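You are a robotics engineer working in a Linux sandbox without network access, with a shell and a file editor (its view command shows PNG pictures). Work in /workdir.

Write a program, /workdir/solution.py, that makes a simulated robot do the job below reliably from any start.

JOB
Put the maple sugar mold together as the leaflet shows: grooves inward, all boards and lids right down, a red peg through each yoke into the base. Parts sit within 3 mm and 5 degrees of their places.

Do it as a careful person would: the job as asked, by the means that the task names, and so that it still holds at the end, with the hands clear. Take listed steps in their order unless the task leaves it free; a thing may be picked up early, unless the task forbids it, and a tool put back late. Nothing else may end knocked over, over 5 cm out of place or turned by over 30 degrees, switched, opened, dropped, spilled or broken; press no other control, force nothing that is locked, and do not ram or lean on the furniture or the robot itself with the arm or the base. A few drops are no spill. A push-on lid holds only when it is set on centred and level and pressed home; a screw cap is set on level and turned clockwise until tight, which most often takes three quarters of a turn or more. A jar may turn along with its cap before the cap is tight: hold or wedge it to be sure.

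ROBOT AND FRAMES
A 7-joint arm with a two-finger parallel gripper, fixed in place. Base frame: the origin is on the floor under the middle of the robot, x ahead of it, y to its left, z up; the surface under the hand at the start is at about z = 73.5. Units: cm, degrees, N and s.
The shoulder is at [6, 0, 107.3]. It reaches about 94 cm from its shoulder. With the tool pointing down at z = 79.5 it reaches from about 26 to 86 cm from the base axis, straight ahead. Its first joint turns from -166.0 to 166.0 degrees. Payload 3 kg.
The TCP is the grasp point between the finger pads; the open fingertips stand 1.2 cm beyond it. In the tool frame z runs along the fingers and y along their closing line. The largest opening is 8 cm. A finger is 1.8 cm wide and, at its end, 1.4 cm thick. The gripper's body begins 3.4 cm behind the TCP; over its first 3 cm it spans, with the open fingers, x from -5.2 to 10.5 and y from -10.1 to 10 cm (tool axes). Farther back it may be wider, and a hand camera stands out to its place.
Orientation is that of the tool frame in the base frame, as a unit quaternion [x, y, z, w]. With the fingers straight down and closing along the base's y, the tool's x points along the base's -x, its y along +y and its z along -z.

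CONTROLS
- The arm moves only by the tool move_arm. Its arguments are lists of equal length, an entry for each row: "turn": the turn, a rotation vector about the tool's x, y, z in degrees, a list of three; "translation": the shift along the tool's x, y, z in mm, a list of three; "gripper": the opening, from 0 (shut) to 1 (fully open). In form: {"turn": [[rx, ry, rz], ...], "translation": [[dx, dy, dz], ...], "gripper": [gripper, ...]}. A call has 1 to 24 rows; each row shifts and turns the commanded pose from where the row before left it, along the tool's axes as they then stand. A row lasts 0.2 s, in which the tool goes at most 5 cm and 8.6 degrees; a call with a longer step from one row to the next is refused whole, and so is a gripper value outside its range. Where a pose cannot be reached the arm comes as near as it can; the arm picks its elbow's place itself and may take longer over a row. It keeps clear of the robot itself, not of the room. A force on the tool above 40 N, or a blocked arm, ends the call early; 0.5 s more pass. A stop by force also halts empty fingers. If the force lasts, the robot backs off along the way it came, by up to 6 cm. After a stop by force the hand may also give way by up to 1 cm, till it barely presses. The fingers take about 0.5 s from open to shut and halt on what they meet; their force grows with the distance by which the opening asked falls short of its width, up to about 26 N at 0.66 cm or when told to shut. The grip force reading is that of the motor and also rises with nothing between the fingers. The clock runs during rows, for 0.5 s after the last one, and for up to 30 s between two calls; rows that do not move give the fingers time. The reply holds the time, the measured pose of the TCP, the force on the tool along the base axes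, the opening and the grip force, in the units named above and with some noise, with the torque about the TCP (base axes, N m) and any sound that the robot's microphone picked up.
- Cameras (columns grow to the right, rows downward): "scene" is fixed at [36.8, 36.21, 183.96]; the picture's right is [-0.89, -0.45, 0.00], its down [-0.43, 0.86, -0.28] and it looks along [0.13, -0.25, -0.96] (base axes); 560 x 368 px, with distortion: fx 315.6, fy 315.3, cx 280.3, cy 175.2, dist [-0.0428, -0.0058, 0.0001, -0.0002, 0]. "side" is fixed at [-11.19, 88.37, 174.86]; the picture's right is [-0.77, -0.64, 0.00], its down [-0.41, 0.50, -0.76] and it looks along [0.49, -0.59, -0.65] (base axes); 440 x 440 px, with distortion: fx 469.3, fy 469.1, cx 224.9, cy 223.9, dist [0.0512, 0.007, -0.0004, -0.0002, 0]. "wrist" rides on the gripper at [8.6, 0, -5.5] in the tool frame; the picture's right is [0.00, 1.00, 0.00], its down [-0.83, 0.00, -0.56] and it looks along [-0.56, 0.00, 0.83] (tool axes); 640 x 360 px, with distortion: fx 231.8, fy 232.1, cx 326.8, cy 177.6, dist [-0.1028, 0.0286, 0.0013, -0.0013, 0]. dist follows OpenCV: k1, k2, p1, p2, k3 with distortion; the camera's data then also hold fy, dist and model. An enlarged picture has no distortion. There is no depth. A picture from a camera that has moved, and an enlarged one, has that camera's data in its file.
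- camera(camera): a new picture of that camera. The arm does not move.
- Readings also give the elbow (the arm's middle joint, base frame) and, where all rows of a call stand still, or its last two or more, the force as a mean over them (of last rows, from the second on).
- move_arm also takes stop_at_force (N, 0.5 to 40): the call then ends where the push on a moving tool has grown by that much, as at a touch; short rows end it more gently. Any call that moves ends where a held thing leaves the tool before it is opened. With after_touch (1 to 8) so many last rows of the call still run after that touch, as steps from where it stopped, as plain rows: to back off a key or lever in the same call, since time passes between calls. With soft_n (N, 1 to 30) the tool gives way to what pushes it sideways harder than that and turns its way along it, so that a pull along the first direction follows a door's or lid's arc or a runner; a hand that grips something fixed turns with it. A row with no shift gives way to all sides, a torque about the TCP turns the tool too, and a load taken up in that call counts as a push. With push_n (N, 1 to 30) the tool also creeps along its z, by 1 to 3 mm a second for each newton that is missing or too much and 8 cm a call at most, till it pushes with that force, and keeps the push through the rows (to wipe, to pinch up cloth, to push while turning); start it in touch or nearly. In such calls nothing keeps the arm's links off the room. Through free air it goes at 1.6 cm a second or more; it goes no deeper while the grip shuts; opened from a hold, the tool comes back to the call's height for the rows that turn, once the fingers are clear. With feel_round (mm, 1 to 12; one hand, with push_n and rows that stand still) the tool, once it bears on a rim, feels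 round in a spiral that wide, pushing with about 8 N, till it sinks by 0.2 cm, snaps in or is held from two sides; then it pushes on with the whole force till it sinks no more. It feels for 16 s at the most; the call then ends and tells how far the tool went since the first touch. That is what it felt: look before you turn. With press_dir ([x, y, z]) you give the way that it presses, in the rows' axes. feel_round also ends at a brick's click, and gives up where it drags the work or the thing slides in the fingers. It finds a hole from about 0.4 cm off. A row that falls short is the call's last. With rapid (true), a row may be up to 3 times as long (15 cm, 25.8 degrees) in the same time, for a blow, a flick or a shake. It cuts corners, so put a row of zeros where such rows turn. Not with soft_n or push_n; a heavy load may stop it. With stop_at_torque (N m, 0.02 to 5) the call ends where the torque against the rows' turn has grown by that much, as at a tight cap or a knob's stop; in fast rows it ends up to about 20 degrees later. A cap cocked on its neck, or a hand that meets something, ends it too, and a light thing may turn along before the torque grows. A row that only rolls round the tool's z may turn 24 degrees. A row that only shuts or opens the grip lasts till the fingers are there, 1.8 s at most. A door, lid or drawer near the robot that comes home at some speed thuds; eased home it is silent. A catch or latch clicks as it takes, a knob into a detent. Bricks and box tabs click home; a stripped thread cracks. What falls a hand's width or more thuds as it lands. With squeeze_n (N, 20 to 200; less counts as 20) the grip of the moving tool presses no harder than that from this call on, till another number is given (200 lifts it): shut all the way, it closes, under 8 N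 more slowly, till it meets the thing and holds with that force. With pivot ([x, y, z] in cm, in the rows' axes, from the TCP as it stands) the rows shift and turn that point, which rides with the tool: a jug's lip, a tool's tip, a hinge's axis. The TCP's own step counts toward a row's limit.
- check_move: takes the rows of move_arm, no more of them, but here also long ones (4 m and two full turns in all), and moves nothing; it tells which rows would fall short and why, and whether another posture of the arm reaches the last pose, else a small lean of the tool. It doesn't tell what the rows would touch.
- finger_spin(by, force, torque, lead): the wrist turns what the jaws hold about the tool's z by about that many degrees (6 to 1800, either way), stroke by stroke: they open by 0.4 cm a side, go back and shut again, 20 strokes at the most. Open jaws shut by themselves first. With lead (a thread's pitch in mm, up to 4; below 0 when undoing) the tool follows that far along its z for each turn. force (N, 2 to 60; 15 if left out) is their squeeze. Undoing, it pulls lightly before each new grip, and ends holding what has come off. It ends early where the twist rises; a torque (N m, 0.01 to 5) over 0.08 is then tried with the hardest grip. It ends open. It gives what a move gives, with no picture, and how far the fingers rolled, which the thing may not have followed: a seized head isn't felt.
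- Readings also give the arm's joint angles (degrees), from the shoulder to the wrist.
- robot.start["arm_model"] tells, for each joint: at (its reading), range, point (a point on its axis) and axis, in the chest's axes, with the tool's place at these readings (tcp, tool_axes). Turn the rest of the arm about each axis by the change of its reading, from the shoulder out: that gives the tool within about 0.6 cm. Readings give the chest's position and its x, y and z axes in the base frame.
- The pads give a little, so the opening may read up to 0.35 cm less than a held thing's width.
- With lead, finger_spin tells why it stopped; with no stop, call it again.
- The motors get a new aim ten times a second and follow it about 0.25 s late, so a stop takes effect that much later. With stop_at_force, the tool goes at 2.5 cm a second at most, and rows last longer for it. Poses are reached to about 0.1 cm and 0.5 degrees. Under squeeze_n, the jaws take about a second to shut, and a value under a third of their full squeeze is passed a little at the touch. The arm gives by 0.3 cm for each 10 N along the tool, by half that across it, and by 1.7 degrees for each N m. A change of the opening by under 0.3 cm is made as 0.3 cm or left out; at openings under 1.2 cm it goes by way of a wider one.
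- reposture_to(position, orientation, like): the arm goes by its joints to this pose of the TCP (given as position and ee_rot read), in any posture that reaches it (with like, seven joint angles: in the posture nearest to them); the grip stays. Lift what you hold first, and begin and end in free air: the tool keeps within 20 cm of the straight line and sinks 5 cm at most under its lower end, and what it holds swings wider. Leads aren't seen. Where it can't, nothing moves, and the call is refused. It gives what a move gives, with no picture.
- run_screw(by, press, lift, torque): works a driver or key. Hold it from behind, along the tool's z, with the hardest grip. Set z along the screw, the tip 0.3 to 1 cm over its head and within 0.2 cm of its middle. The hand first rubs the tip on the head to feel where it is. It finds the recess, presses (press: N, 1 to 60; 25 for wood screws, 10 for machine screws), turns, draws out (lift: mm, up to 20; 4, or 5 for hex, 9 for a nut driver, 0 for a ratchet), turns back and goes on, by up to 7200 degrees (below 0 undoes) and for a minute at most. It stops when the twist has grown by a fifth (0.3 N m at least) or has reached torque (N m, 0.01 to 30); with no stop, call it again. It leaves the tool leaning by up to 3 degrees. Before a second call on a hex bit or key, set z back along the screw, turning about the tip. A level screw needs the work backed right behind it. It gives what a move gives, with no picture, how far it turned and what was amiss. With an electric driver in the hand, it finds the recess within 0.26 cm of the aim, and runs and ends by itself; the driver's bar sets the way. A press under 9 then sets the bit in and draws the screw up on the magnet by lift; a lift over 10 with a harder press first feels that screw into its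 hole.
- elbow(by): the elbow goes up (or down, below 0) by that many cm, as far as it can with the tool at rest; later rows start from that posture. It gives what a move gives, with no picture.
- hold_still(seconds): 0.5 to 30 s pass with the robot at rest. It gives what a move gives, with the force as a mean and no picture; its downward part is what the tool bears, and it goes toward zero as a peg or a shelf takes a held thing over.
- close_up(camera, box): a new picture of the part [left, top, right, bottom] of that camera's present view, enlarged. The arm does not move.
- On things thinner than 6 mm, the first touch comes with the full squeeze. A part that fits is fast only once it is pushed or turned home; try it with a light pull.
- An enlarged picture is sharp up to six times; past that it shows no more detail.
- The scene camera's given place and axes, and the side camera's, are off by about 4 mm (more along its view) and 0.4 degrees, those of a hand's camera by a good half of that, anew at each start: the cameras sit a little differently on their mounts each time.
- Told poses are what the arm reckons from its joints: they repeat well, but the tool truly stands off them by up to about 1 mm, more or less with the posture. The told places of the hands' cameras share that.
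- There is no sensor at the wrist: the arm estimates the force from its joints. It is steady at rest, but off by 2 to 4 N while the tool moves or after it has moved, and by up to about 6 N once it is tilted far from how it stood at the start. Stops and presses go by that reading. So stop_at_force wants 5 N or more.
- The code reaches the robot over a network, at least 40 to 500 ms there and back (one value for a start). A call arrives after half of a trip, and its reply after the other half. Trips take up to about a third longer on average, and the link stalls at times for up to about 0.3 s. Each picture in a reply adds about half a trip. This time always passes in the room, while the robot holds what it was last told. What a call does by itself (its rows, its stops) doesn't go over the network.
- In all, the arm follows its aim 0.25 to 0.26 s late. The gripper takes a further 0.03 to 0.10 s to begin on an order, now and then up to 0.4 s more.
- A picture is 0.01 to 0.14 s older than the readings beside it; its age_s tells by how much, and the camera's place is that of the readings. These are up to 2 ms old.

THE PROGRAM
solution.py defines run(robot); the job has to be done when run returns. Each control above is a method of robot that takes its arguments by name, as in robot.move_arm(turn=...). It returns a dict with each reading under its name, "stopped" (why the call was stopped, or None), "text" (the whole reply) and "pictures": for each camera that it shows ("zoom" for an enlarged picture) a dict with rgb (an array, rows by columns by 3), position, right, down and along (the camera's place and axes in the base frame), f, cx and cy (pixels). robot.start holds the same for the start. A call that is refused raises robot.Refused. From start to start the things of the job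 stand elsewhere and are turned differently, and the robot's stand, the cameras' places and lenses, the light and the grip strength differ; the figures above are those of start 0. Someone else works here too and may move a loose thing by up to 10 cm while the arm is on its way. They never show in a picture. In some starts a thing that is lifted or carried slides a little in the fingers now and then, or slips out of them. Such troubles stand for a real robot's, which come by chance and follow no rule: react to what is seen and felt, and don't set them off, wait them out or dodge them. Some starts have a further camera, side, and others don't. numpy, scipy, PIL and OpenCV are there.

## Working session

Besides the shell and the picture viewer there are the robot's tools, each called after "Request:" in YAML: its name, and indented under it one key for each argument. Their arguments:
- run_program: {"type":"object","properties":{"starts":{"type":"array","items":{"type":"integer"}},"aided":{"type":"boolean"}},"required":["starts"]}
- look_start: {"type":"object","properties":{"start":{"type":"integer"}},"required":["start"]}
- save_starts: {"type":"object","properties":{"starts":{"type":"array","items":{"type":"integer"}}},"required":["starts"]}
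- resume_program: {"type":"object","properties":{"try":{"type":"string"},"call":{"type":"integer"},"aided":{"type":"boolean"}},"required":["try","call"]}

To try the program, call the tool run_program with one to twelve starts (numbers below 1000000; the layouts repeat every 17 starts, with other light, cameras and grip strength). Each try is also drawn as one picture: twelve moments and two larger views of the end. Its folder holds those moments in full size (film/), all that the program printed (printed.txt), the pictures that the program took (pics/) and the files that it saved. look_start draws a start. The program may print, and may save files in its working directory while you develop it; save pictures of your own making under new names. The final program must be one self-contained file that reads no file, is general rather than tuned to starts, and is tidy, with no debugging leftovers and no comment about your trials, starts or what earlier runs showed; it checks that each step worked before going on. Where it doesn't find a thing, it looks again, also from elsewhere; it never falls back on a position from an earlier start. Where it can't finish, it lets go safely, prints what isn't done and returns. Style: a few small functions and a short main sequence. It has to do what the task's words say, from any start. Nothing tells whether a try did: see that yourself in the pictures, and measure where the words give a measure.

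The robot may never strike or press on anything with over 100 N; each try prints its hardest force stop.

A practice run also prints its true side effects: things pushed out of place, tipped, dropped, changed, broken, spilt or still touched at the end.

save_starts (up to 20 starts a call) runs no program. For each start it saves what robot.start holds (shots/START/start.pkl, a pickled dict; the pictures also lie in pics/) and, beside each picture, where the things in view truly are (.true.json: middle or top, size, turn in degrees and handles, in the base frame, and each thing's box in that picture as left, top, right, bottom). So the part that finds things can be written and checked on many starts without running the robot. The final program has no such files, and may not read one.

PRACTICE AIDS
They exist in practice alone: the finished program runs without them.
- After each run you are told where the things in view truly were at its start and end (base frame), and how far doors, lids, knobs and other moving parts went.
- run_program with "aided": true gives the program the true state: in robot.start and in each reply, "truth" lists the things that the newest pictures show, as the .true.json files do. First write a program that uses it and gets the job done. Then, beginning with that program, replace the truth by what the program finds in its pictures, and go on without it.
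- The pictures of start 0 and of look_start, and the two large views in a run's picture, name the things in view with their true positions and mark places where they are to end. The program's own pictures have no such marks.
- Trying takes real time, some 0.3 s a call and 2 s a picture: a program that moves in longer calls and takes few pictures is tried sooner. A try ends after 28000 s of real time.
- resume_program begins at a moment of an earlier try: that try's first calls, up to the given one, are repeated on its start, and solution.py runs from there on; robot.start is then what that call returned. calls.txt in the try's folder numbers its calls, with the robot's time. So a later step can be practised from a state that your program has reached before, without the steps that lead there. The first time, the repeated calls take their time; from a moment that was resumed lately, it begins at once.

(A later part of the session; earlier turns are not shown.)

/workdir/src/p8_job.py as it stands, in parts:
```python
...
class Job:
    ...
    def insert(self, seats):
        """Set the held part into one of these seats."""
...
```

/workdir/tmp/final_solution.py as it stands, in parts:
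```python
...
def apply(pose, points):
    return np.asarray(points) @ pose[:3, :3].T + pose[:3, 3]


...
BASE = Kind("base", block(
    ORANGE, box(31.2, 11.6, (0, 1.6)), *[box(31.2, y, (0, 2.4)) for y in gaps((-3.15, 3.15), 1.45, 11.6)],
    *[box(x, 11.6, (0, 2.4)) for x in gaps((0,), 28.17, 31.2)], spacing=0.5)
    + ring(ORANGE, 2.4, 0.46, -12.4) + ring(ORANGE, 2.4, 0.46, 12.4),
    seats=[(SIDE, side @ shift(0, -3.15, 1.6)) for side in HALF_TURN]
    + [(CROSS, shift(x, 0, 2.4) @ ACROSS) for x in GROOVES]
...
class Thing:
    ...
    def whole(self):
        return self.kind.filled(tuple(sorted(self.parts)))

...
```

```bash
cd /workdir/tmp && cat > chk.py <<'E'
import numpy as np
# base | sides | crosses | yokes | pegs | lids  (x y turn); heights were read from the report
D={
369:"57.3 7.6 -94|60.5 7.4 -94,54.2 7.9 85|58.2 18.0 -94,57.8 12.9 -94,57.4 7.7 -94,57.0 2.5 -94,56.6 -2.7 -94|58.2 20.0 -94,56.4 -4.8 -94|58.3 19.9 0,56.3 -4.7 0|57.2 5.1 -94,58.0 15.4 -94,56.7 -0.2 -94,57.6 10.3 -94",
370:"62.4 6.5 24|63.8 3.6 -156,61.1 9.3 24|62.5 6.5 -155,52.9 2.3 -156,57.8 4.4 25,67.2 8.7 25,71.9 10.8 24|51.1 1.3 -155,73.7 11.4 25|73.7 11.4 0,51.1 1.4 0|60.2 5.5 -156,55.3 3.4 25,65.0 7.5 25,69.6 9.7 24",
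371:"66.1 12.4 -84|69.2 12.7 -85,62.9 12.1 96|67.1 2.1 95,66.7 7.2 96,66.2 12.4 95,65.7 17.6 96,65.2 22.8 96|64.9 24.7 -84,67.3 0.0 -84|64.9 24.6 0,67.3 0.0 0|66.4 9.7 -84,65.4 20.1 -84,65.9 14.9 95,66.8 4.6 -85",
372:"56.8 15.7 8|57.4 12.5 -172,56.5 18.8 8|51.7 15.1 -172,56.9 15.8 -171,62.1 16.5 -172,67.2 17.3 -171,46.6 14.3 -172|44.6 13.9 8,69.2 17.4 8|69.2 17.4 0,44.6 13.9 0|64.7 16.7 -172,54.4 15.2 8,59.6 16.0 8,49.2 14.5 8",
373:"52.3 22.0 25|53.6 19.1 -155,50.9 24.9 25|56.9 24.3 -155,52.2 22.1 -156,61.7 26.5 -155,42.8 17.7 -155,47.5 19.9 24|41.0 16.7 25,63.5 27.2 -155|41.0 16.7 0,63.5 27.2 0|45.2 18.7 -155,49.9 20.9 -156,59.2 25.2 -155,54.6 23.0 25",
374:"63.5 6.2 119|66.4 7.7 -61,60.8 4.6 119|68.8 -2.9 119,66.2 1.7 119,63.6 6.2 120,61.1 10.7 120,58.5 15.3 -60|69.7 -4.6 -60,57.5 16.9 -61|57.5 16.9 0,69.7 -4.6 0|59.9 13.0 -61,64.8 3.9 -61,62.3 8.4 -61,67.4 -0.7 -61",
375:"60.6 9.1 22|61.9 6.2 -158,59.3 12.0 22|51.0 5.0 24,55.9 7.0 24,60.7 9.0 24,65.5 11.0 24,70.3 13.0 23|72.0 13.8 23,49.1 4.4 24|49.1 4.4 0,72.0 13.8 0|58.3 8.1 23,63.1 10.1 23,53.5 6.1 23,67.9 12.1 23",
376:"61.8 18.7 -159|62.9 15.6 -159,60.6 21.6 21|66.7 20.5 -159,61.8 18.6 -160,52.1 14.7 21,56.9 16.8 20,71.5 22.4 21|50.2 14.0 21,73.3 23.0 21|50.2 14.0 0,73.4 23.1 0|59.3 17.6 -159,54.5 15.8 -159,64.2 19.5 21,69.1 21.4 -159",
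377:"53.8 -26.0 126|51.2 -27.8 126,56.4 -24.2 -54|50.8 -21.8 126,53.9 -26.0 125,56.9 -30.2 125,60.0 -34.4 125,47.7 -17.6 126|46.4 -16.0 126,61.1 -36.0 -54|46.4 -16.0 0,61.1 -36.0 0|49.1 -19.8 -54,52.4 -24.0 -54,55.3 -28.2 -54,58.5 -32.4 -54",
378:"55.9 21.9 32|57.5 19.3 -148,54.2 24.5 32|64.6 27.5 -147,60.2 24.7 -148,55.8 21.9 -147,51.5 19.2 -147,47.1 16.4 -147|45.3 15.3 -148,66.3 28.4 -148|45.3 15.3 0,66.3 28.5 0|57.9 23.2 -147,62.4 26.0 -148,49.3 17.8 32,53.6 20.4 -148",
379:"55.7 -33.1 -124|58.3 -35.0 -124,53.0 -31.4 56|61.5 -24.6 -124,58.6 -28.9 -124,55.7 -33.2 -124,52.8 -37.5 -124,49.9 -41.8 -124|62.5 -22.9 57,48.6 -43.5 -124|62.5 -22.9 0,48.7 -43.5 0|60.0 -26.7 -124,51.2 -39.6 -124,57.2 -31.1 -124,54.2 -35.5 -124",
380:"61.9 10.9 16|62.7 7.9 -164,61.0 14.0 16|56.8 9.5 -164,51.8 8.1 16,61.8 10.9 16,71.8 13.8 16,66.8 12.4 16|49.8 7.6 -164,73.7 14.2 16|49.9 7.6 0,73.7 14.2 0|69.4 13.0 15,59.3 10.2 15,64.4 11.6 16,54.3 8.8 -164",
}
import sys; sys.path.insert(0,'/workdir'); import solution as S
seats={}
for k,p in S.BASE.seats: seats.setdefault(k.name,[]).append(S.apply(p,k.whole.corners if hasattr(k,'whole') else np.zeros(3)).reshape(-1,3).mean(0)[:2] if 0 else p[:2,3])
print({k:np.round(v,2).tolist() for k,v in seats.items()})
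for s,t in D.items():
    g=[np.array([list(map(float,p.split())) for p in q.split(',')]) for q in t.split('|')]
    bx,by,ba=g[0][0]; c,n=np.cos(np.radians(ba)),np.sin(np.radians(ba)); out=[]
    for name,parts in zip(['side','cross','yoke','peg','lid'],g[1:]):
        loc=(parts[:,:2]-(bx,by))@np.array([[c,-n],[n,c]])
        nom={'side':[(0,3.15),(0,-3.15)],'cross':[(i*5.2,0) for i in range(-2,3)],'yoke':[(12.4,0),(-12.4,0)],'peg':[(12.4,0),(-12.4,0)],'lid':[(i*5.2-7.8,0) for i in range(4)]}[name]
        d=np.linalg.norm(loc[:,None]-np.array(nom)[None],axis=2); assert len(set(d.argmin(1)))==len(nom)
        a=0 if name=='peg' else np.abs((parts[:,2]-ba+90)%180-90).max()
        extra=''
        if name=='side': extra=' '+str([(int(np.sign(l[1])),int(round((p[2]-ba)/180))%2) for l,p in zip(loc,parts)])
        out.append(f"{name} {d.min(1).max()*10:.1f}mm {a:.0f}°{extra}")
    print(s,'; '.join(out))
E
python3 chk.py; rm -rf /workdir/__pycache__
```

```text
{'side board': [[0.0, -3.15], [0.0, 3.15]], 'cross board': [[-10.4, 0.0], [-5.2, 0.0], [0.0, 0.0], [5.2, 0.0], [10.4, 0.0]], 'yoke': [[-12.4, 0.0], [12.4, 0.0]], 'peg': [[-12.4, 0.0], [12.4, 0.0]], 'lid': [[-7.8, 0.0], [-2.6, 0.0], [2.6, 0.0], [7.8, 0.0]]}
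369 side 0.9mm 1° [(1, 0), (-1, 1)]; cross 1.8mm 0°; yoke 0.5mm 0°; peg 1.5mm 0°; lid 1.6mm 0°
370 side 1.2mm 0° [(-1, 1), (1, 0)]; cross 1.5mm 1°; yoke 1.6mm 1°; peg 1.5mm 0°; lid 2.3mm 1°
371 side 0.7mm 1° [(1, 0), (-1, 1)]; cross 2.0mm 1°; yoke 1.2mm 0°; peg 1.6mm 0°; lid 1.3mm 1°
372 side 1.8mm 0° [(-1, 1), (1, 0)]; cross 1.8mm 1°; yoke 1.2mm 0°; peg 1.2mm 0°; lid 2.3mm 0°
373 side 0.8mm 0° [(-1, 1), (1, 0)]; cross 1.5mm 1°; yoke 0.9mm 0°; peg 0.9mm 0°; lid 1.9mm 1°
374 side 1.5mm 0° [(-1, 1), (1, 0)]; cross 2.6mm 1°; yoke 1.9mm 1°; peg 1.9mm 0°; lid 1.8mm 0°
375 side 1.2mm 0° [(-1, 1), (1, 0)]; cross 2.1mm 2°; yoke 1.1mm 2°; peg 1.1mm 0°; lid 1.5mm 1°
376 side 1.6mm 0° [(1, 0), (-1, 1)]; cross 2.7mm 1°; yoke 2.6mm 0°; peg 2.6mm 0°; lid 1.8mm 0°
377 side 0.7mm 0° [(1, 0), (-1, 1)]; cross 1.0mm 1°; yoke 1.2mm 0°; peg 1.2mm 0°; lid 1.6mm 0°
378 side 1.0mm 0° [(-1, 1), (1, 0)]; cross 1.5mm 1°; yoke 1.4mm 0°; peg 1.2mm 0°; lid 2.2mm 1°
379 side 1.4mm 0° [(1, 0), (-1, 1)]; cross 1.2mm 0°; yoke 2.0mm 1°; peg 1.6mm 0°; lid 2.5mm 0°
380 side 0.8mm 0° [(-1, 1), (1, 0)]; cross 1.2mm 0°; yoke 2.2mm 0°; peg 1.7mm 0°; lid 1.1mm 1°
```

View /workdir/runs/068_start377/film.png

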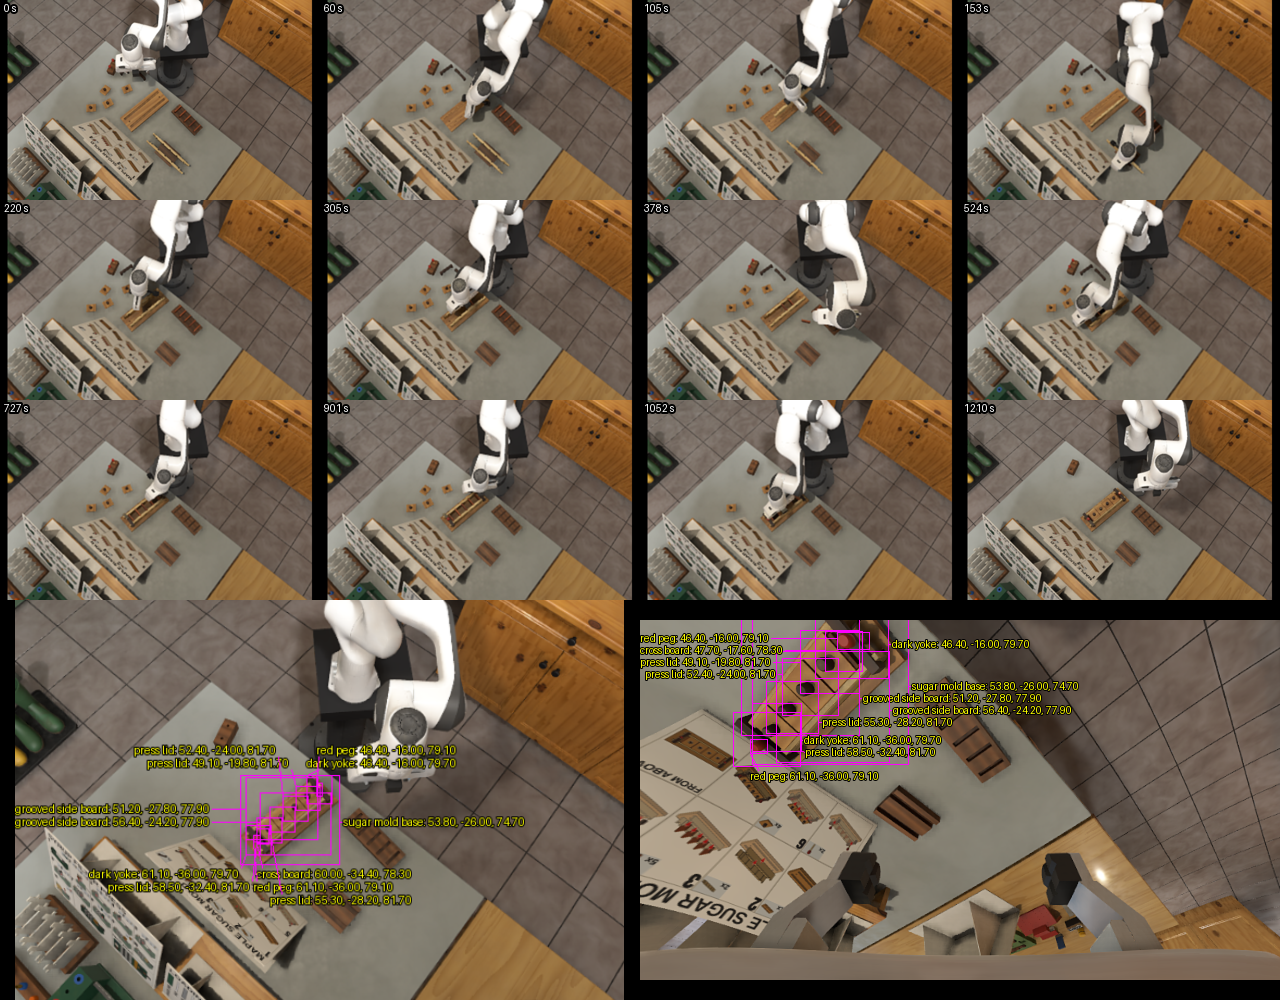

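```bash
cd /workdir; cmp solution.py runs/068_start380/solution.py && cmp solution.py runs/067_start369/solution.py && echo same; grep -nE "open\(|LOG|SNAP|truth|pickle|imwrite|np\.load|start [0-9]|trial|TODO" solution.py; grep -n "^import\|^from" solution.py; tail -32 solution.py; cat runs/06[78]_*/printed.txt | grep -o "because[^.]*" | sort | uniq -c
```

```text
same
6:import contextlib
7:import functools
8:import itertools
10:import cv2
11:import numpy as np
12:from numpy.linalg import inv, norm
13:from scipy import ndimage
14:from scipy.linalg import eigvalsh
15:from scipy.optimize import least_squares
16:from scipy.spatial import ConvexHull
17:from scipy.spatial.transform import Rotation
18:from scipy.special import expit
        if self.arm.pose[2, 3] < TRAVEL_LEVEL + 5:
            self.arm.move(raised(self.arm.pose, 5) if self.arm.load else backed(self.arm.pose, 5), 1)

    def leave(self):
        """Set down what is held and take the hand up and away."""
        self.back_off()
        if self.arm.load:
            self.put_aside()
        self.go(posed(SHOULDER + (50, 0, 5), 0, 0, 0))

    def report(self):
        """Print what is not done."""
        empty = [kind.name for seat, (kind, _) in enumerate(BASE.seats) if seat not in self.scene.base.parts]
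        faults = [f"a {name} is not in" for name in empty] \
            + [f"a {BASE.seats[seat][0].name} may not sit right" for seat in self.doubts]
        print(f"Not done: {', '.join(faults)}." if faults else "The mold is put together.")


def run(robot):
    job = Job(robot)
    for _ in range(PATIENCE):
        try:
            job.back_off()
            job.take_stock()
            if not job.scene.open_seats():
                break
            job.do_step(job.scene.open_seats())
        except (Trouble, robot.Refused) as trouble:
            print(f"Looking again, because {trouble}.")
    with contextlib.suppress(Trouble, robot.Refused):
        job.leave()
    job.report()
      1 because the cross board fell out of the fingers
      1 because the grip on the lid failed
      3 because the lid fell out of the fingers
      1 because the peg fell out of the fingers
      1 because the yoke fell out of the fingers
      1 because the yoke is not where it was
```

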